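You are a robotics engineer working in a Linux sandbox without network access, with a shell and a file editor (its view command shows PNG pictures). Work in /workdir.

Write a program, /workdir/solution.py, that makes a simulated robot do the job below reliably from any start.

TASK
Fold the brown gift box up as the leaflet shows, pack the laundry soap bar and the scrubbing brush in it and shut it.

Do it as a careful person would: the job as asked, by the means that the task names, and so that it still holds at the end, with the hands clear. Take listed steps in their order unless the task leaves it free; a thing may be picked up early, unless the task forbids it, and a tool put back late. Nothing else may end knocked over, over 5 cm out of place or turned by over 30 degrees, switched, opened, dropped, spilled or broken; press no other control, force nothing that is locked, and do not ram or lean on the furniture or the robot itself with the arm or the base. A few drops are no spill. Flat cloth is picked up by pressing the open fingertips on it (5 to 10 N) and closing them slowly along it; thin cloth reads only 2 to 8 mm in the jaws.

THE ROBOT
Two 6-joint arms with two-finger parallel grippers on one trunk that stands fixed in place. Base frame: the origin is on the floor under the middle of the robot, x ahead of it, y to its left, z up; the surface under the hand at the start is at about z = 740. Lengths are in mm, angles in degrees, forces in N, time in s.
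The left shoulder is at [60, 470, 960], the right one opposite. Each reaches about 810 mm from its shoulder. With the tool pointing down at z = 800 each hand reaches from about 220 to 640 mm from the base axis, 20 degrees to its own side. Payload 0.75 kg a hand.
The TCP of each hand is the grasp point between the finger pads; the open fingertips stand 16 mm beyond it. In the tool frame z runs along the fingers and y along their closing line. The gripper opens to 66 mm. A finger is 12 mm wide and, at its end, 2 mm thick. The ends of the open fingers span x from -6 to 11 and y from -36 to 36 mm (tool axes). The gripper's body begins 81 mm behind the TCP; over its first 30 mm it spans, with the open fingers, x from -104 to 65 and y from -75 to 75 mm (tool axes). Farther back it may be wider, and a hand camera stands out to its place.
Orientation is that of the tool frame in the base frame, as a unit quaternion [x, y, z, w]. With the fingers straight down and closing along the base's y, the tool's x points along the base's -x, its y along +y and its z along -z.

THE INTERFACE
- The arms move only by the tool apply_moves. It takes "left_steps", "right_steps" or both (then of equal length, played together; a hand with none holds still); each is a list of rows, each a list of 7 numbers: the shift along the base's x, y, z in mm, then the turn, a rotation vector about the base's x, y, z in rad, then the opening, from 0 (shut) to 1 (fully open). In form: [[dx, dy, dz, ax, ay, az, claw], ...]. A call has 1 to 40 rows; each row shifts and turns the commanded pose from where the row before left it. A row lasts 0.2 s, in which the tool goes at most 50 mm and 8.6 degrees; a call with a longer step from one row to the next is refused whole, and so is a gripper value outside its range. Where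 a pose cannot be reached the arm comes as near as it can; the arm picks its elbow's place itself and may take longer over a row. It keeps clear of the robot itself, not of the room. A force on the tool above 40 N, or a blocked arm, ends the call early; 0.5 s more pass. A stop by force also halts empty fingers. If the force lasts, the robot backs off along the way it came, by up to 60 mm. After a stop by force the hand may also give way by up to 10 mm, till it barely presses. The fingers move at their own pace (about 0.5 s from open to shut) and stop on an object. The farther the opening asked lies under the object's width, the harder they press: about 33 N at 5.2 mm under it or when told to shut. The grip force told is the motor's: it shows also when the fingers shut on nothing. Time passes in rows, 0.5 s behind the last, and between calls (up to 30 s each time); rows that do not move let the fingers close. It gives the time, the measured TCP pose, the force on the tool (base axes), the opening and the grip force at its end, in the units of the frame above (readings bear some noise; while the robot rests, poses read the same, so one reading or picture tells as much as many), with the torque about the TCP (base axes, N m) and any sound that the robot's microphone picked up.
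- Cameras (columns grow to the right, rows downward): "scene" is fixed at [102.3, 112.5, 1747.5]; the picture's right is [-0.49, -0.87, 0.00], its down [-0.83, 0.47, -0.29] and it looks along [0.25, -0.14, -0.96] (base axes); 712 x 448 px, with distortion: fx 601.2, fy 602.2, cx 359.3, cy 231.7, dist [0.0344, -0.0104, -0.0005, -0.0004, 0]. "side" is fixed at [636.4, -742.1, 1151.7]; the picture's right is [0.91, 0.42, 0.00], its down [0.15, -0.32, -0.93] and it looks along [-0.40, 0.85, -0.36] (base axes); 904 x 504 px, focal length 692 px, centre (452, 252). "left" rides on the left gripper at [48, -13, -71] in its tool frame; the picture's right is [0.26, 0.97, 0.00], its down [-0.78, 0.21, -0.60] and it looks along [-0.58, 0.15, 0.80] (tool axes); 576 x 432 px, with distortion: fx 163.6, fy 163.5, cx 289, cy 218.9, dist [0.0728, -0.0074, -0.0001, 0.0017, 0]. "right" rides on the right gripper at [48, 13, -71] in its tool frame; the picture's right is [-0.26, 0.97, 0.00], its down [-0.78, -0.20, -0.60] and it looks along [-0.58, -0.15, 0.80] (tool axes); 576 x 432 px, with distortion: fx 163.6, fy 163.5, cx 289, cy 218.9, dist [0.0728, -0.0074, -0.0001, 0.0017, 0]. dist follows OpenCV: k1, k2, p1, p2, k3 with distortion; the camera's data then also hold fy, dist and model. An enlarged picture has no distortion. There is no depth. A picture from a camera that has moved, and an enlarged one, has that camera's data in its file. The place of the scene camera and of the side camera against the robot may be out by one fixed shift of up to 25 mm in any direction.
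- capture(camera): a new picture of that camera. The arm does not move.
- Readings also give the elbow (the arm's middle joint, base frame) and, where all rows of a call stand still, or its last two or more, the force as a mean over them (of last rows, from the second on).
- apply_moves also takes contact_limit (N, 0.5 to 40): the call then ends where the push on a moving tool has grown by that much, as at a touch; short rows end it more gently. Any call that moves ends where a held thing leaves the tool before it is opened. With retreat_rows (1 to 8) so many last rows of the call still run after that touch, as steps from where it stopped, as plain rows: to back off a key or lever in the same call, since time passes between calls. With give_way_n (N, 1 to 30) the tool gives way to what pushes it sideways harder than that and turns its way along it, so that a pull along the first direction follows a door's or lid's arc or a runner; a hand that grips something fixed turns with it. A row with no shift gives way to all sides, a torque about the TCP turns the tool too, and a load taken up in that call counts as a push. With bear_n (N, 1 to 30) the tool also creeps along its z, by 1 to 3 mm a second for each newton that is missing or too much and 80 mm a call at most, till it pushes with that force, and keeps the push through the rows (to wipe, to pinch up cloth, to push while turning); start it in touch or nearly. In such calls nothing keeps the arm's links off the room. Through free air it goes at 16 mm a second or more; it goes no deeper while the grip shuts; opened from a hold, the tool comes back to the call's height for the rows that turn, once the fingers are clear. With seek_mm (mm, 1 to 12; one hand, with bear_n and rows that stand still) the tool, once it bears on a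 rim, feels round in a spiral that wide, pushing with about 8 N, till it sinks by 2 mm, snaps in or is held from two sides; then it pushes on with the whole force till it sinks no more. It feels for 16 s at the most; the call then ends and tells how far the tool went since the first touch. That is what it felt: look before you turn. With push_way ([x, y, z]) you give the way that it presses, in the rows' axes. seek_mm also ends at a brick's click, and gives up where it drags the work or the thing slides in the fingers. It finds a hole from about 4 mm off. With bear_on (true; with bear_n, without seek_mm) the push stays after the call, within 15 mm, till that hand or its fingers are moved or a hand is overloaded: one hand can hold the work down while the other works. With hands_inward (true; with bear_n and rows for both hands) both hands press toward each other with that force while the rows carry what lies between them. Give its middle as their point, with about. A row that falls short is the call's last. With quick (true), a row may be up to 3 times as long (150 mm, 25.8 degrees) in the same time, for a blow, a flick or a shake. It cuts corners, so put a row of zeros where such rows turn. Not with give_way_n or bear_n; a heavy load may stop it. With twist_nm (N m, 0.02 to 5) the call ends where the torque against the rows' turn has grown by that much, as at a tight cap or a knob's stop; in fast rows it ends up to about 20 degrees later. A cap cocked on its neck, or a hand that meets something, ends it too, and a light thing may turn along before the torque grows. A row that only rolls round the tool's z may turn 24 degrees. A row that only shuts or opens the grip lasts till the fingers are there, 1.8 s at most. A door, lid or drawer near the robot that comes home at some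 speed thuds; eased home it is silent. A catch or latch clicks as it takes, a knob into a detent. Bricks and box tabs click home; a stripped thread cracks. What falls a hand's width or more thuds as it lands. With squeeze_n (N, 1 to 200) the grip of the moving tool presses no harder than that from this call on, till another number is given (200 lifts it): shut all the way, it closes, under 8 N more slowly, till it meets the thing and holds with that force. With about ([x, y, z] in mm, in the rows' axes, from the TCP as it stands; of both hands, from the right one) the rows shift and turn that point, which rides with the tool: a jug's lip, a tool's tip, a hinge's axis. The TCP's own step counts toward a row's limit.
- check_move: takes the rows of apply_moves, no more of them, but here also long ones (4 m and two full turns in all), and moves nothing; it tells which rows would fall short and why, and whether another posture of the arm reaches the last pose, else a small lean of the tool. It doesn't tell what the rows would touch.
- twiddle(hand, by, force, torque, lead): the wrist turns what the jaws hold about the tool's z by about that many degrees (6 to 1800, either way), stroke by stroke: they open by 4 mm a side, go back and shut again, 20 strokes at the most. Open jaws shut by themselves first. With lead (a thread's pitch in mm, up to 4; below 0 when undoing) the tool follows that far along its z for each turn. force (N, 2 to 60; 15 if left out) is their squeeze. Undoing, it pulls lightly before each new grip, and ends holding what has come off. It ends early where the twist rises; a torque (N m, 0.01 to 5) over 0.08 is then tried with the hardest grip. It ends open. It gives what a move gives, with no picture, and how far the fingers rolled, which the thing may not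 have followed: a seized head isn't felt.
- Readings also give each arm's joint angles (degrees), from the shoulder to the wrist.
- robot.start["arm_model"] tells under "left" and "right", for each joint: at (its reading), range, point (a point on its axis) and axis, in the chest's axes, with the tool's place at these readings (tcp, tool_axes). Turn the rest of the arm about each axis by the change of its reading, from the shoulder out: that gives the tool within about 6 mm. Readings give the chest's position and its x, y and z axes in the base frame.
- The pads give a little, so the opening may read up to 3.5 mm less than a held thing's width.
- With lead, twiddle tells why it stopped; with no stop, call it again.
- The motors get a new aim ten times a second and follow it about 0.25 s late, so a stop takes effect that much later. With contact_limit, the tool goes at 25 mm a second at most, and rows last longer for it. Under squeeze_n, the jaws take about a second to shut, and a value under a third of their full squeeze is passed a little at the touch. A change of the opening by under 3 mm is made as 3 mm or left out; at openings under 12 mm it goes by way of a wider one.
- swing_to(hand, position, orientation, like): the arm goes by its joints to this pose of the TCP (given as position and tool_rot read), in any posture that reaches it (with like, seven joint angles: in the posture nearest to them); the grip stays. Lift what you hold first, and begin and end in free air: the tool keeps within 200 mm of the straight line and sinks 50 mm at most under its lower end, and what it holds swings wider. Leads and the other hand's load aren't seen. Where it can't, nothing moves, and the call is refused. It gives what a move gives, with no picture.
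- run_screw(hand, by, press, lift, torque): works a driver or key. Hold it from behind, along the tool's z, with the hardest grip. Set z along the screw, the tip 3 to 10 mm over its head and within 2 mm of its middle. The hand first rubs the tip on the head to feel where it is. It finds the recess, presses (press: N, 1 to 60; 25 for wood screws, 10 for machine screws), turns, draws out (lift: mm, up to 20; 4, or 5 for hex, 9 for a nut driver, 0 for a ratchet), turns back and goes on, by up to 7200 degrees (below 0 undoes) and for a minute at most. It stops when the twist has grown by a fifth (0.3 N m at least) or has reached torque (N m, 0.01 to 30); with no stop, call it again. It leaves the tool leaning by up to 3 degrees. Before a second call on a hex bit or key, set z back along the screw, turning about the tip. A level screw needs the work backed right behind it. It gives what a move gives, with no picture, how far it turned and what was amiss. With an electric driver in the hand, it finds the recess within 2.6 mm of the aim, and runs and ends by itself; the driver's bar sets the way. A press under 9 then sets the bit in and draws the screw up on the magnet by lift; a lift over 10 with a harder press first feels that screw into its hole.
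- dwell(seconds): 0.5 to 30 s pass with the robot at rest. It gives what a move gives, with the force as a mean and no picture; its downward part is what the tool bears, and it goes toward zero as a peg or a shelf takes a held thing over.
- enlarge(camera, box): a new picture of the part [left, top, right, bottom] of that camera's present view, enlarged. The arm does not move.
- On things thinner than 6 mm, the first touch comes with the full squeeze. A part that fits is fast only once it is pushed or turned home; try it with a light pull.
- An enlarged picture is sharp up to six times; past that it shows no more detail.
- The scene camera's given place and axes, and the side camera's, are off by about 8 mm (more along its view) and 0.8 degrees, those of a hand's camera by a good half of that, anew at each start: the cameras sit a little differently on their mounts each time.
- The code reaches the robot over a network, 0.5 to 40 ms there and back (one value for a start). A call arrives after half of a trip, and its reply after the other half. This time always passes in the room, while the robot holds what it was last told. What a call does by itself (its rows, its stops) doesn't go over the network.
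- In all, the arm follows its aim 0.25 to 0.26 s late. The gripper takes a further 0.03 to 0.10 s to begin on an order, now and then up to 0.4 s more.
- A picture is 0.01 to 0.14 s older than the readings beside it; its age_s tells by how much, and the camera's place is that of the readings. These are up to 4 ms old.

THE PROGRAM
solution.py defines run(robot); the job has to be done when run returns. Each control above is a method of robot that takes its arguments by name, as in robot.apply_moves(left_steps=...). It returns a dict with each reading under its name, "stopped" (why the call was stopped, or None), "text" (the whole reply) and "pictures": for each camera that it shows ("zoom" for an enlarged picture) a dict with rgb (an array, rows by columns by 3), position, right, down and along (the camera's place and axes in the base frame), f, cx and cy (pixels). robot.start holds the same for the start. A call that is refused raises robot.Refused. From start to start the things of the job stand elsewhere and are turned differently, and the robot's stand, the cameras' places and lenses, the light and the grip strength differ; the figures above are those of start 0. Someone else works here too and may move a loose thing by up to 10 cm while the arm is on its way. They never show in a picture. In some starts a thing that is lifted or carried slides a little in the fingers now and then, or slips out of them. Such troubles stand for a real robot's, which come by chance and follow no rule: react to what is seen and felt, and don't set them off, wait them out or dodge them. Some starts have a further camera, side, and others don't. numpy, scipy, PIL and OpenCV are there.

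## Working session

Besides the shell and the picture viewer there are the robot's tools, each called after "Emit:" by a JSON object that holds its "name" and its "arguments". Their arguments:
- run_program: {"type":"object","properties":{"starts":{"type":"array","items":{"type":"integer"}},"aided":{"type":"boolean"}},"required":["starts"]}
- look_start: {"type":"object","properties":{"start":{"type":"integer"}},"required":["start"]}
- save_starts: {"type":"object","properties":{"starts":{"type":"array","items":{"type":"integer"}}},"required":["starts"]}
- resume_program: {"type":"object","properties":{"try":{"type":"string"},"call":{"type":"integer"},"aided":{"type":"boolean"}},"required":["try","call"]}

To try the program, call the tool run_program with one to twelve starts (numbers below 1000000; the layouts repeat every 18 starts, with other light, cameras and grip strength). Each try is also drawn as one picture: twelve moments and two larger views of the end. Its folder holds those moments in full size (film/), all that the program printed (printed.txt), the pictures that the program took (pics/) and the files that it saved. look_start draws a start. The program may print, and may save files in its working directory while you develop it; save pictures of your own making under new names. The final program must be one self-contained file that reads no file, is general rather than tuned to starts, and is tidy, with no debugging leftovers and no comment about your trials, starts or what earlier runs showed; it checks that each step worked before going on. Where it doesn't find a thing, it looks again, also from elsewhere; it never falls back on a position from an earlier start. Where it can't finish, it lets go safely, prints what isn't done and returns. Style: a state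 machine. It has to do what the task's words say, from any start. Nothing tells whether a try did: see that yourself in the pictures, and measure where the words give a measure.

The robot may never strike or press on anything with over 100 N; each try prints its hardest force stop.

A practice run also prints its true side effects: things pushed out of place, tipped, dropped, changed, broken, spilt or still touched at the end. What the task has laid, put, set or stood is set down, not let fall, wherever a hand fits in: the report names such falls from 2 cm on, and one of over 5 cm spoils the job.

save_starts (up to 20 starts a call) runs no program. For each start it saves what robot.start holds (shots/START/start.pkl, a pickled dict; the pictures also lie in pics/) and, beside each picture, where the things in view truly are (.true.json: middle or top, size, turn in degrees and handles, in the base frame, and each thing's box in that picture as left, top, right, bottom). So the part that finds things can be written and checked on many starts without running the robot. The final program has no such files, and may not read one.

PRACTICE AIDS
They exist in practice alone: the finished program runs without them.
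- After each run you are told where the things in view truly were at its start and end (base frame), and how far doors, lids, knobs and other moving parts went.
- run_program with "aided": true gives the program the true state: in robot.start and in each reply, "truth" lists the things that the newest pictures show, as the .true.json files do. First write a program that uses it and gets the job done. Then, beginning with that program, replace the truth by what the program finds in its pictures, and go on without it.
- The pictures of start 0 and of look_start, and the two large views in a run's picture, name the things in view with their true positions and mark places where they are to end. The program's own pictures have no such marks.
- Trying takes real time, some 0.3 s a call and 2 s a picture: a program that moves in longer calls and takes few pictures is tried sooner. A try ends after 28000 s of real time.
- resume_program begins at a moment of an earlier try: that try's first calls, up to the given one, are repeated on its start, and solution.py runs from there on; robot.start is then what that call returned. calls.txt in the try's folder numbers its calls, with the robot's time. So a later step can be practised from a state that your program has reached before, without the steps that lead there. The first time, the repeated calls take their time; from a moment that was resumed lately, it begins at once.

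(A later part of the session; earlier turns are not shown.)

```bash
cd /workdir; wc -l src/*.py
```

```text
   267 src/m1_model.py
   231 src/m2_rig.py
   216 src/m3_plan.py
   465 src/m4_vision.py
   642 src/m5_skills.py
   284 src/m6_slide.py
   268 src/m7_job.py
  2373 total
```

```bash
cd /workdir; cat src/m5_skills.py
```

```text
# ---------------------------------------------------------------- the steps of folding

ANCHOR_PRESS = 22.0
SIDEWAYS = (-34, -22, -10, 0, 10, 22, 34)


@dataclass
class Hinge:
    """A crease that lies on the table, with the length of board beyond it."""
    out: np.ndarray
    at: float
    length: float

    @property
    def along(self):
        return np.cross(Z, self.out)

    @property
    def axis(self):
        return np.cross(self.out, Z)

    def radial(self, angle):
        return self.out * cosd(angle) + Z * sind(angle)

    def point(self, angle, radius, offset):
        return self.out * self.at + self.along * offset + Z * BOARD / 2 + self.radial(angle) * radius

    def facing(self, finger, lean, sideways):
        """The tool's orientation with that finger's pad facing the crease, leaning back from it and sideways."""
        return turn(self.out, sideways) @ tool_axes(-self.out * sind(lean) - Z * cosd(lean), self.out * finger)


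def hinge_of(name):
    return Hinge(PANELS[name].out, PANELS[name].at, PANELS[name].length)


def edge_of(name, angles):
    """The middle of a panel's outer edge."""
    panel = PANELS[name]
    return panel_frames(angles)[name](panel.out * (panel.at + panel.length))


def grid(xs, ys):
    return [np.array([x, y, BOARD]) for x in xs for y in ys]


class Step:
    """Something that one hand does to the box, mostly while the other hand pins the blank to the table."""
    touched = ()
    anchors = None
    push = 5.0
    result = {}

    def surcharge(self, hand, way, world):
        """What a way costs beyond its own poses."""
        return 0.0

    def worked(self, angles):
        return all(angles[name] > 0.45 * angle for name, angle in self.result.items() if angle > 0)

    def approach(self, plan, world):
        """The poses from which the hands begin."""
        goals = {plan.hand: plan.way.keys[0].seen_from(world.box)}
        if plan.anchor:
            goals[OTHER[plan.hand]] = plan.anchor.keys[0].seen_from(world.box)
        return goals

    def look(self, job, plan):
        job.glance([OTHER[plan.hand] if plan.anchor else plan.hand])

    def anchor_cost(self, way, spots):
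        """An anchor off the line of the push lets the blank swing round."""
        torque = self.push * abs(spots @ self.hinge.along - way.style.offset) / 1000
        return np.where(torque < 0.75, (torque / 0.45) ** 2, np.inf)

    def pin(self, job, plan, preload):
        """Presses the other hand's shut fingers on the blank, braced against the coming push. Returns the box's place."""
        hand, box = OTHER[plan.hand], job.world.box
        job.rig.press_on(hand, plan.anchor.keys[-1].seen_from(box), box.rot @ preload - ANCHOR_PRESS * Z)
        return job.glance([plan.hand], slid=3.0)

    def unpin(self, job, plan):
        job.rig.lift_off(OTHER[plan.hand], HOVER - 20)


@dataclass
class Grip:
    """How the working finger stands to a crease."""
    finger: int
    offset: float
    rot: np.ndarray
    lean: float = 0.0
    top: float = 0.0


class Nick(Step):
    """Bends a flat panel for the first time, so that its edge stays off the table.

    One finger presses on the board behind the crease, the other pinches the panel's edge, and the hand tips over.
    """
    BEND = 33.0
    FIRST_LEAN = 6.0
    PRESS = 27.0
    SQUEEZE = 14.0

    def __init__(self, name, angles, offsets):
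        self.name, self.hinge, self.touched = name, hinge_of(name), [name, PANELS[name].parent]
        self.result = {name: 12.0}
        hinge, ways = self.hinge, []
        for offset, finger, sideways in itertools.product(offsets, (1, -1), SIDEWAYS):
            grip = Grip(finger, offset, hinge.facing(finger, self.FIRST_LEAN, sideways))
            landed = tip_at(hinge.point(0, (hinge.length + JAW) / 2 + 0.7, offset) - Z * BOARD / 2, grip.rot, JAW, finger)
            level = swung(landed, finger, hinge.axis, self.FIRST_LEAN - 2.5)
            bent = [swung(level, -finger, hinge.axis, a) for a in (self.BEND / 2, self.BEND)]
            ways.append(Way((sideways / 22) ** 2 + abs(offset) / 200, [landed.shifted(Z * HOVER), landed, *bent], grip))
        self.work = Choice(ways, [(1, angles), (3, {**angles, name: self.BEND})], self.touched)

    def surcharge(self, hand, way, world):
        """The outer finger needs the table under it."""
        return 0.0 if world.edge.inverse()(world.box(way.keys[1].tip(way.style.finger)))[0] > 15 else np.inf

    def perform(self, job, plan):
        rig, hand, finger = job.rig, plan.hand, plan.way.style.finger
        box = job.world.box
        axis, inward = box.rot @ self.hinge.axis, -box.rot @ self.hinge.out
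        landing = plan.way.keys[1].seen_from(box)
        for _ in range(3):
            rig.press_on(hand, landing, -20 * Z)
            self.level(job, plan, axis)
            rig.push(hand, inward * 4)
            rig.go(hand, rig.aim[hand].opened(0), stuck=True, squeeze_n=self.SQUEEZE)
            pinch = rig.pose(hand)
            job.note(f"pinched {pinch.width:.1f}")
            if not self.hinge.length - 20 < pinch.width < self.hinge.length - 1:
                break
            # The inner finger stands on the panel itself; the outer one has found the edge.
            self.let_go(rig, hand, finger)
            landing = tip_at(pinch.tip(finger) - inward * 3.5, turn(axis, -2) @ pinch.rot, JAW, finger)
        else:
            raise Trouble(f"no pinch across the crease of the {self.name}")
        for bend in (6, 7, 7, 7, 6):
            if rig.pose(hand).width < self.hinge.length - 8:
                break
            pinch = swung(rig.aim[hand].opened(rig.pose(hand).width), -finger, axis, bend)
            rig.go(hand, rig.sprung(hand, pinch, -0.6 * Z * (self.PRESS + rig.effort(hand)[2])).opened(0), angle=2.5, stuck=True)
            job.note(f"bent {rig.pose(hand).width:.1f}")
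        self.let_go(rig, hand, finger)
        rig.go(hand, rig.aim[hand].shifted(Z * 45), step=25)

    def let_go(self, rig, hand, finger):
        """Eases the grip and the press, and opens fully only when the inner finger is off the board."""
        here = rig.pose(hand)
        eased = tip_at(here.tip(-finger), here.rot, min(JAW, here.width + 5), -finger)
        rig.go(hand, eased, eased.shifted(Z * 12), step=14, squeeze_n=200)
        rig.go(hand, tip_at(here.tip(-finger) + Z * 14, here.rot, JAW, -finger))

    def level(self, job, plan, axis):
        """Tips the pressing hand until the inner finger bears the load and the outer one just clears the table."""
        rig, hand, finger = job.rig, plan.hand, plan.way.style.finger
        floor = None
        for _ in range(18):
            press = -rig.effort(hand)[2]
            balance = np.clip(rig.moment(hand) @ axis / max(press, 10) / (JAW / 2000), -1, 1)
            outer = rig.pose(hand).tip(finger)[2]
            if balance > -0.25:
                floor = outer
            job.note(f"level out {outer:.2f} bal {balance:.2f}")
            if floor is None:
                stride = -1.2
            elif balance > -0.65:
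                stride = 1.2 if balance > 0.5 else 0.5
            elif outer - floor > 0.6:
                stride = 0.2 - (outer - floor)
            else:
                return
            tipped = swung(rig.aim[hand], finger * balance, axis, stride)
            rig.go(hand, rig.sprung(hand, tipped, Z * 0.5 * (press - self.PRESS)), stuck=True)
        raise Trouble("the fingers did not come level")


class Fold(Step):
    """Gets a finger under a panel's raised edge and bends it over, so far that it stands when it has sprung back."""
    OPENING = 30.0
    TOE_IN = 6.0
    DEPTH = 11.0
    push = 7.0

    def __init__(self, name, angles, offsets, spots, top=165.0, press=29.0):
        self.name, self.top, self.press = name, top, press
        self.result = {name: 0.57 * top - 7.5}
        self.result.update({ear: -35.0 for ear in EARS if PANELS[ear].parent == name})
        self.hinge, self.touched = self.crease(angles)
        self.start = np.clip(np.degrees(np.arcsin(self.edge_height(angles) / self.hinge.length)), 4, 70)
        bends, ways = np.linspace(45, top, 4), []
        for offset, finger, lean, sideways in itertools.product(offsets, (1, -1), (16, 24, 32), SIDEWAYS):
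            grip = Grip(finger, offset, self.hinge.facing(finger, lean, sideways), lean)
            outside = self.on_arc(grip, self.start).shifted(self.hinge.out * 20)
            keys = [outside.shifted(Z * HOVER), outside, *(self.on_arc(grip, a) for a in bends)]
            ways.append(Way((sideways / 34) ** 2 + ((lean - 24) / 14) ** 2, keys, grip))
        stages = [{**angles, name: a} for a in bends]
        self.work = Choice(ways, [(1, angles), *enumerate(stages, 2)], self.touched)
        self.anchors = Choice(anchor_ways(lying(spots, angles)), [(1, stage) for stage in stages[1:]])

    def crease(self, angles):
        return hinge_of(self.name), [self.name]

    def edge_height(self, angles):
        return min(edge_of(self.name, angles)[2], self.hinge.length)

    def on_arc(self, grip, angle):
        """While the panel is low its edge rests on the pad; then the fingertip bears on its face."""
        slope = max(90 - grip.lean - self.TOE_IN, angle)
        edge = self.hinge.point(angle, self.hinge.length, grip.offset)
        depth = min(self.DEPTH, (edge[2] - 4) / sind(slope)) if angle < 90 else self.DEPTH
        return tip_at(edge - self.hinge.radial(slope) * depth, grip.rot, self.OPENING, grip.finger)

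    def force_at(self, angle):
        """Across the panel to bend it, and toward the crease to keep the hold while the panel is low."""
        return self.hinge.radial(angle + 90) * 300 / self.hinge.length - self.hinge.radial(angle) * np.interp(angle, (15, 80), (7, 0))

    def sweep(self, job, plan, angles):
        box = job.world.box
        path = [(self.on_arc(plan.way.style, a).seen_from(box), box.rot @ self.force_at(a)) for a in angles]
        job.rig.follow(plan.hand, path, most=6, note=job.note)

    def perform(self, job, plan):
        rig, hand = job.rig, plan.hand
        box = self.pin(job, plan, self.hinge.out * 4)
        rig.go(hand, plan.way.keys[1].seen_from(box), step=25)
        rig.go(hand, self.on_arc(plan.way.style, self.start).shifted(self.hinge.out * 11).seen_from(box))
        rig.settle(hand, within=1.2)
        rig.go(hand, self.on_arc(plan.way.style, self.start).shifted(-self.hinge.out * 2).seen_from(box), step=7)
        reach = min(self.top, 150)
        self.sweep(job, plan, [self.start + 4, *np.linspace(self.start + 16, reach, int((reach - self.start) / 26) + 2)])
        if self.press:
            for share in (0.6, 0.85, 1, 1):
                rig.hold_force(hand, box.rot @ self.hinge.radial(self.top + 85) * self.press * share, tries=1)
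                job.note("press")
        back = [self.on_arc(plan.way.style, a).seen_from(box) for a in np.linspace(reach, self.result[self.name] - 9, 4)]
        rig.go(hand, *back, back[-1].shifted(Z * 45 + box.rot @ self.hinge.out * 15), step=20)
        self.unpin(job, plan)


class StandSide(Fold):
    """Pushes a side upright again. Tucking its ears leaves it leaning outward."""
    push = 3.0

    def __init__(self, name, angles, spots):
        super().__init__(name, angles, (-30, 0, 30), spots, top=94.0, press=0.0)
        self.result = {name: 85.0}


class RaiseFront(Fold):
    """Lifts the front wall, with the wall top and the inner wall on it, until it stands against the sides."""

    def __init__(self, angles):
        spots = grid((-55, -25, 0, 25, 55), (-10, 20, 45))
        super().__init__("front wall", angles, (-20, 0, 20), spots, top=92.0, press=0.0)

    def crease(self, angles):
        reach = np.linalg.norm(edge_of("inner wall", angles)[1:] + (76.5, 0))
        return Hinge(-Y, 76.5, reach), ROLL

    def edge_height(self, angles):
        return min(edge_of("inner wall", angles)[2], self.hinge.length)


@functools.cache
def ear_frame(name, angle, side_angle):
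    return panel_frames({PANELS[name].parent: side_angle, name: angle})[name]


class TuckEar(Step):
    """Sweeps an ear round until it nearly lies against its side, so that it stays turned in.

    A push on the ear's top edge tips the side over, so the finger leans such that its tip pushes, low down.
    """
    RADIUS = 45.0
    HEIGHT = 18.0
    TOP = 55.8
    LAST = 172.0

    def __init__(self, name, angles):
        side = PANELS[name].parent
        self.name, self.touched, self.result = name, [name, side], {name: 88.0, side: 72.0}
        self.up, self.away, self.side_angle = PANELS[side].out, PANELS[name].out, angles[side]
        self.start, ways = angles[name] - 17, []
        normals = np.array([ear_frame(name, a, 88.0).rot[:, 2] for a in (5, 55)])
        inside = ear_frame(name, min(0, angles[name]), self.side_angle).inverse()
        for (lean, rot), finger in itertools.product(tool_turns((10, 19, 28), 30, 20), (1, -1)):
            low = (FINGER_EDGES * (1, finger, 1) @ rot.T @ normals.T).max() < 0.04 or self.start > 30
            for tilt in (0, 20, 36) if low and finger * rot[:, 1] @ normals[0] < -0.6 else ():
                grip = Grip(finger, 0.0, rot, tilt)
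                first, *rest = (self.on_arc(grip, a) for a in (self.start, 45, 90, 130, self.LAST))
                if min(inside(first.tip(-finger) - rot[:, 2] * above)[2] for above in (0, 38)) > 12:
                    cost = (lean / 26) ** 2 + tilt / 90 + (70 - self.yielded(grip)) / 20
                    ways.append(Way(cost, [first.shifted(Z * 75), first, *rest], grip))
        self.work = Choice(ways, [(key, {**angles, side: 80}) for key in range(1, 6)], self.touched)
        spots = lying(grid(-self.up[0] * np.array([0, 25, 50]), (-105, -50, -25, 0, 25, 50, 105)), angles)
        self.anchors = Choice(anchor_ways(spots), [(1, angles), (1, {**angles, name: 90})])

    def tool_at(self, grip, angle):
        """The hand leans outward at first, and may tilt inward as the ear comes round."""
        return turn(np.cross(self.up, Z), np.interp(angle, (60, 150), (0, grip.lean))) @ grip.rot

    def yielded(self, grip):
        """The angle to which the side gives way in the end, until only the fingertip bears on the ear."""
        edges = FINGER_EDGES * (1, grip.finger, 1) @ self.tool_at(grip, self.LAST).T
        return float(np.clip(np.round(np.degrees(np.arctan2(edges[:, 2], edges @ self.up)).min() - 2), 48, 68))

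    def frame(self, grip, angle):
        side_angle = np.interp(angle, (0, 70, 110, 150), (self.side_angle, 89, 84, self.yielded(grip)))
        return ear_frame(self.name, angle, side_angle)

    def on_arc(self, grip, angle):
        """The pose in which the finger just touches the ear at this angle."""
        frame, tool, height = self.frame(grip, angle), self.tool_at(grip, angle), self.HEIGHT
        rot = (frame.rot.T @ tool) * (1, grip.finger, 1)
        tips, edges = FINGER_CORNERS @ rot.T, FINGER_EDGES @ rot.T
        tops = tips + edges * ((self.TOP - height - tips @ self.up) / (edges @ self.up))[:, None]
< truncated lines 323-381 >
...(-135, 80, 25, 30, 1, 0), (-110, 95, 25, 30, 3, 0), (-80, 100, 25, 30, 4, 0), (-62, 98, 22, 34, 4, -1),
            (-45, 89, 15, 42, 2, -3), (-33, 76, 8, 52, 0, -4), (-27, 60, 3, 60, 0, -6)]
    AGAIN = [(-76, 72, 32, 66, 0, 0), (-52, 79, 32, 66, 3, 0), (-34, 81, 30, 66, 4, 0), (-20, 77, 24, 66, 4, 0),
             (-17, 63, 12, 64, 3, -3)]
    DOWN = [(-27, 47, 0, 60, -1, -6), (-30, 35, 0, 58, -3, -5), (-37, 25, 0, 50, -4, -4), (-46, 17, 0, 42, -5, -2),
            (-54, 14, 0, 34, -6, 0)]
    name = "inner wall"
    touched = FRONT
    push = 8.0
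    pinched = {"front wall": 90.0, "wall top": 70.0, "inner wall": 110.0}
    result = PressTabs.result

    def __init__(self, angles):
        self.hinge, rolled = hinge_of("front wall"), {**angles, **self.pinched}
        if angles["wall top"] + angles["inner wall"] > 70:
            self.path = np.array(self.AGAIN + self.DOWN, float)
        else:
            self.path = np.array(self.OVER + self.DOWN, float)
            leaning = self.hinge.length * (self.hinge.radial(min(angles["front wall"], 90)) - Z)
            self.path[:2, :2] += np.outer((1, 0.67), leaning[1:])
        ways = []
        for offset, finger, sideways in itertools.product((-52, -30, 30, 52), (1, -1), SIDEWAYS[1:-1]):
            grip = Grip(finger, offset, None, sideways)
            keys = [self.at(grip, *self.path[row, :4]) for row in (0, 2, -6, -3, -1)]
            ways.append(Way((sideways / 26) ** 2, [keys[0].shifted(Z * 65), *keys], grip))
        self.work = Choice(ways, [(1, angles), (4, rolled), (5, rolled)], self.touched)
        spots = lying(grid((-55, -25, 0, 25, 55), (20, 45, 100, 120)), angles)
        self.anchors = Choice(anchor_ways(spots), [(1, {**angles, "front wall": 90.0}), (1, rolled)])
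        self.tabs = PressTabs(rolled)

    def at(self, grip, y, z, lean, width):
        return tip_at(np.array([grip.offset, y, z]), self.hinge.facing(grip.finger, lean, grip.lean), width, -grip.finger)

    def anchor_cost(self, way, spots):
        return super().anchor_cost(way, spots) + 0.5 * (spots[:, 1] > 76)

    def presser(self, hand, way, world):
        """The cost and the way of the other hand's press on the ridge beside the pinch."""
        pinch = self.at(way.style, -68, 12, 0, 20).seen_from(world.box)
        mine = arm_balls(hand, pinch.tcp + np.outer((0, 70), Z), np.array([pinch.rot] * 2), np.array([20, 60]))
        numbers, costs, balls = self.tabs.work.within_reach(OTHER[hand], world)
        costs = np.append(costs + crowding(arm_gap(mine, balls).min(1)), np.inf)
        return costs.min(), self.tabs.work.ways[numbers[costs.argmin()]] if costs.min() < np.inf else None

    def surcharge(self, hand, way, world):
        return self.presser(hand, way, world)[0] / 2

    def perform(self, job, plan):
        rig, hand, other, grip = job.rig, plan.hand, OTHER[plan.hand], plan.way.style
        press = self.presser(hand, plan.way, job.world)[1]
        box = self.pin(job, plan, -Y * 3)
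        rig.go(hand, plan.way.keys[1].seen_from(box), step=25)
        rig.settle(hand, within=3, tries=1)
        path = [(self.at(grip, *row[:4]).seen_from(box), box.rot @ (0, *row[4:])) for row in self.path[1:]]
        rig.follow(hand, path, most=6, note=job.note)
        rig.go(hand, rig.sprung(hand, self.at(grip, -60, 14, 0, 18).seen_from(box), box.rot @ (0, -4, 2)).opened(0), step=12)
        for force in ((-7, 5), (-3, 2), (-11, 6), (-4, 2), (-13, 7)):
            rig.hold_force(hand, box.rot @ (0, *force), tries=1, within=0)
            job.note(f"pinch {rig.pose(hand).width:.1f}")
            if rig.pose(hand).width < 10:
                break
        rig.hold_force(hand, -4 * Z, tries=1)
        self.unpin(job, plan)
        job.expect(self.pinched)
        travel(rig, job.world, {other: press.keys[0].seen_from(box)}, busy=hand)
        rig.settle(other, within=3, tries=1)
        box = job.glance([other], slid=3.0)
        rig.press_on(other, press.keys[1].seen_from(box), -self.tabs.PRESS * Z)
        job.note("pressed")
        here = rig.pose(hand)
        rig.go(hand, *[rig.aim[hand].opened(here.width + 5)] * 2, stuck=True)
        job.note("eased")
        rig.go(hand, here.opened(26))
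        self.tabs.rock(job, other)
        wide = tip_at(here.tip(grip.finger) + box.rot @ (0, -9, 3), here.rot, 30 if "click" in rig.heard else 60, grip.finger)
        rig.go(hand, wide, wide.shifted(Z * 75), step=16)
        self.tabs.check(job)


class RaiseBack(Step):
    """Takes a standing wing between the fingers, and draws the lid and the back wall up by it."""
    name = "back wall"
    touched = WINGS
    result = {"back wall": 32.0, "lid": 0.0}
    TOP, RELEASE = 86.0, 46.0

    def __init__(self, angles):
        self.angles, self.start, ways = angles, max(0.0, angles["back wall"]), []
        turns = np.linspace(self.start, self.TOP, 4)
        for side, finger, inward, first, last in itertools.product((-1, 1), (1, -1), (-6, 2, 10), (-30, -10, 10, 30), (30, 36, 42)):
            grip = Grip(finger, side, turn(Y, -side * inward) @ tool_axes(-Z, X * finger), first, last)
            keys = [self.at(grip, a, 34) for a in turns]
            cost = ((inward - 4) / 14) ** 2 + (first + 30) / 120 + (42 - last) / 30
            ways.append(Way(cost, [keys[0].shifted(Z * 65), *keys, self.clear(grip)], grip))
        stages = [self.stage(a) for a in turns]
        self.work = Choice(ways, enumerate(stages, 1), self.touched)
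        spots = grid((-55, -30, 0, 30, 55), (-38, -12, 14))
        self.anchors = Choice(anchor_ways(spots, (0, 12, 22, 32), rolls=30), [(0, self.stage(self.RELEASE)), (1, stages[-1])])

    def stage(self, angle):
        """The lid's crease gives a little, so that the hand never pulls the boards straight."""
        return {**self.angles, "back wall": angle, "lid": self.angles["lid"] + 6 * (angle - self.start) / (self.TOP - self.start)}

    def at(self, grip, angle, width):
        """The hand leans less than the wing turns; the wing pivots between the fingertips."""
        wing = panel_frames(self.stage(angle))[WINGS[grip.offset > 0]]
        rot = turn(X, np.interp(angle, (0, self.TOP), (grip.lean, grip.top))) @ grip.rot
        return tip_at(wing((grip.offset * 120, 190, BOARD / 2 + 2)), rot, width)

    def clear(self, grip):
        return self.at(grip, self.RELEASE, 30).shifted((0, -25, 40))

    def anchor_cost(self, way, spots):
        return (14 - spots[:, 1]) / 80

    def perform(self, job, plan):
        rig, hand, grip = job.rig, plan.hand, plan.way.style
        box = self.pin(job, plan, np.zeros(3))
        rig.go(hand, self.at(grip, self.start, 34).seen_from(box), step=25)
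        rig.settle(hand, within=2, tries=1)
        rig.go(hand, *[rig.aim[hand].opened(0)] * 4)
        job.note(f"gripped {rig.pose(hand).width:.1f}")
        for part in (np.linspace(self.start, self.TOP, 10)[1:], np.linspace(self.TOP, self.RELEASE, 5)[1:]):
            rig.go(hand, *(self.at(grip, a, 0).seen_from(box) for a in part), step=20)
            job.note(f"raised {rig.pose(hand).width:.1f}")
        here = rig.aim[hand].opened(30)
        rig.go(hand, here, here, self.clear(grip).seen_from(box), step=20)
        self.unpin(job, plan)


SHUT_CORNERS = np.vstack([FINGER_CORNERS, FINGER_CORNERS * (1, -1, 1)])
SHUT_EDGES = np.vstack([FINGER_EDGES, FINGER_EDGES * (1, -1, 1)])


def slant(rot, toward):
    """By how much the flank of the shut fingers that faces `toward` leans back from the upright."""
    edges = SHUT_EDGES @ rot.T
    return np.degrees(np.arctan2(-edges @ toward, edges[:, 2])).min()


def corner_at(point, rot, toward):
    """The pose in which that corner of the shut fingertips which lies farthest `toward` is at a point."""
    corners = SHUT_CORNERS @ rot.T
    reach = corners @ toward
    return tip_at(point - corners[reach > reach.max() - 0.7].mean(0), rot)


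class ShutLid(Step):
    """One hand pushes the lid over and bears on it near its crease. The other holds the box, then turns the flap in.

    Only the flap's spring against the inner wall keeps the lid shut, so it is bent no further than it has to be.
    """
    name = "lid"
    touched = ["lid", "lid flap"]
    result = {"back wall": 90.0, "lid": 90.0, "lid flap": 90.0}
    UNPINNED, POISED, ENTERED = 132.0, 153.0, 163.0  # directions of the lid
    TUCKED = 103.0
    LEVER = 52.0

    def __init__(self, angles):
        self.angles, self.hinge, ways = angles, hinge_of("back wall"), []
        self.start = min(angles["back wall"] + angles["lid"], self.UNPINNED - 5)
        turns = np.linspace(self.start, 180, 5)[1:]
        for offset, (lean, rot) in itertools.product((-30, 0, 30), tool_turns((15, 26, 34, 42), 30, 30)):
            if slant(rot, -Y) > max(33 - self.start, 95 - self.start - angles["lid flap"], -10):
                grip = Grip(0, offset, rot, slant(rot, -Y))
                outside = self.on_lid(grip, self.start).shifted(Y * 22)
                keys = [outside.shifted(Z * 60), outside, *(self.on_lid(grip, a) for a in turns)]
                ways.append(Way((lean / 45) ** 2 + abs(offset) / 60 + max(0, 42 - self.start - grip.lean) / 15, keys, grip))
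        self.work = Choice(ways, [(1, angles), *enumerate(map(self.stage, turns), 2)], self.touched)
        holds = []
        for x, (lean, rot) in itertools.product((-40, -20, 0, 20, 40), tool_turns((28, 36, 44), 30, 30)):
            pose = corner_at(RIDGE + (x, -2, 0), rot, -Z)
            if slant(rot, Y) > 3 and pose.tcp[1] - corner_at(RIDGE + (x, -2, 0), rot, Y).tcp[1] > 6.5:
                holds.append(Way((lean / 45) ** 2, [pose.shifted((0, -55, 45)), pose], RIDGE + X * x))
        self.anchors = Choice(holds, [(0, self.stage(self.POISED)), (1, self.stage(self.UNPINNED))], FRONT)

    def stage(self, direction):
        """The creases when the lid points this way. The back wall comes upright before the lid bends much further."""
        upright = min(max(100 + 1.6 * self.angles["lid"], 100, self.start + 5), 135)
        back = np.interp(direction, (self.start, upright), (self.angles["back wall"], 90))
        return {**self.angles, "back wall": back, "lid": direction - back}

    def on_lid(self, grip, direction):
        """At first the lid's edge rests on the flank of the fingers; then their tips slide down its face."""
        slope = max(90 - grip.lean, direction)
        edge = panel_frames(self.stage(direction))["lid"]((grip.offset, PANELS["lid flap"].at + BOARD / 2, 0))
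        depth = np.interp(direction, (12, 80, 130), (26, 40, PANELS["lid"].length - self.LEVER))
        return corner_at(edge - self.hinge.radial(slope) * depth, grip.rot, self.hinge.radial(slope + 90))

    def on_flap(self, hold, direction, angle):
        """The pose in which the holding fingers bear on the flap at this angle."""
        flap = panel_frames({**self.stage(direction), "lid flap": angle})["lid flap"]
        return corner_at(flap((hold.style[0], PANELS["lid flap"].at + 32, 0)), hold.keys[1].rot, flap.rot[:, 2])

    def anchor_cost(self, way, spots):
        return abs(spots[:, 0] - way.style.offset) / 50 + abs(spots[:, 0]) / 120

    def push_lid(self, job, plan, directions, **options):
        job.rig.go(plan.hand, *(self.on_lid(plan.way.style, a).seen_from(job.world.box) for a in directions), **options)

    def swing_over(self, job, plan):
        rig, hand, other = job.rig, plan.hand, OTHER[plan.hand]
        rig.press_on(other, plan.anchor.keys[1].seen_from(job.world.box), -18 * Z)
        box = job.glance([hand], slid=3.0)
        rig.go(hand, plan.way.keys[1].seen_from(box), step=25)
        rig.settle(hand, within=3, tries=1)
        self.push_lid(job, plan, np.linspace(self.start, self.UNPINNED + 4, 14), step=20)
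        job.note("over")
        here, back = rig.pose(other).opened(0), plan.anchor.keys[0].seen_from(box)
        rig.go(other, here, here.shifted(Z * 8), back, step=14)
        self.push_lid(job, plan, np.linspace(self.UNPINNED + 4, self.POISED + 3, 4), step=8)
        job.expect({name: self.stage(self.POISED)[name] for name in ("back wall", "lid")})

    def tuck_flap(self, job, plan):
        """Turns the flap in and takes it down past the ridge, on which the fingers then press again."""
        rig, hand, other, hold, rest = job.rig, plan.hand, OTHER[plan.hand], plan.anchor, self.angles["lid flap"]
        rig.settle(other, within=2, tries=1)
        box = job.glance([other], slid=6.0)
        job.note("poised")
        rig.go(other, *(self.on_flap(hold, self.POISED, a).seen_from(box) for a in (rest - 30, rest - 10, 72)), step=10)
        job.note("on flap")
        for angle in (82, 92, 100):
            rig.push(hand, box.rot @ self.hinge.radial(self.POISED + 90) * np.clip(0.7 * (7 + rig.effort(hand)[2]), 0, 4))
            rig.go(other, self.on_flap(hold, self.POISED, angle).seen_from(box), step=8)
            job.note("bent")
        job.expect({"back wall": 89.0, "lid": self.POISED - 89, "lid flap": 90.0})
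        box = job.glance([other], slid=5.0)
        rig.follow(other, [(self.on_flap(hold, self.POISED + 2, self.TUCKED).seen_from(box), box.rot @ Y * 4)] * 2, most=6, step=8, note=job.note)
        sink = self.on_flap(hold, self.ENTERED, self.TUCKED).tcp - self.on_flap(hold, self.POISED + 2, self.TUCKED).tcp
        lid_sink = self.on_lid(plan.way.style, self.ENTERED).tcp - self.on_lid(plan.way.style, self.POISED + 2).tcp
        rig.move({other: [rig.aim[other].shifted(box.rot @ sink)], hand: [rig.aim[hand].shifted(box.rot @ lid_sink)]}, step=6)
        job.note("sunk")
        for _ in range(3):
            rig.push(other, -Z * np.clip(0.7 * (12 + rig.effort(other)[2]), 0, 7))
            job.note("landed")

    def press_home(self, job, plan):
        rig, hand, other, box = job.rig, plan.hand, OTHER[plan.hand], job.world.box
        rig.hold_force(hand, box.rot @ self.hinge.radial(self.ENTERED + 90) * 11, tries=1)
        job.note("pushed")
        here, back = rig.pose(other).opened(0), plan.anchor.keys[0].seen_from(box)
        rig.go(other, here, here.shifted(box.rot @ (0, -6, 6)), back, step=10)
        for _ in range(8):
            job.note("down")
            if rig.effort(hand)[2] < -20:
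                break
            rig.go(hand, rig.aim[hand].shifted(-Z * 4), step=8)
        if rig.pose(hand).tcp[2] - plan.way.keys[-1].seen_from(box).tcp[2] > 6:
            raise Trouble("the lid does not go down")
        rig.lift_off(hand, HOVER - 20)

    def perform(self, job, plan):
        for phase in (self.swing_over, self.tuck_flap, self.press_home):
            phase(job, plan)


def lying(spots, angles):
    """Those spots that lie well within a panel that is flat on the table."""
    frames = panel_frames(angles)
    flat = [PANELS[name].outline for name, frame in frames.items() if frame.rot[2, 2] > cosd(4)]
    return [spot for spot in spots if any(cuboid_distance(spot[:2], o.min(0), o.max(0)) < -8 for o in flat)]
```

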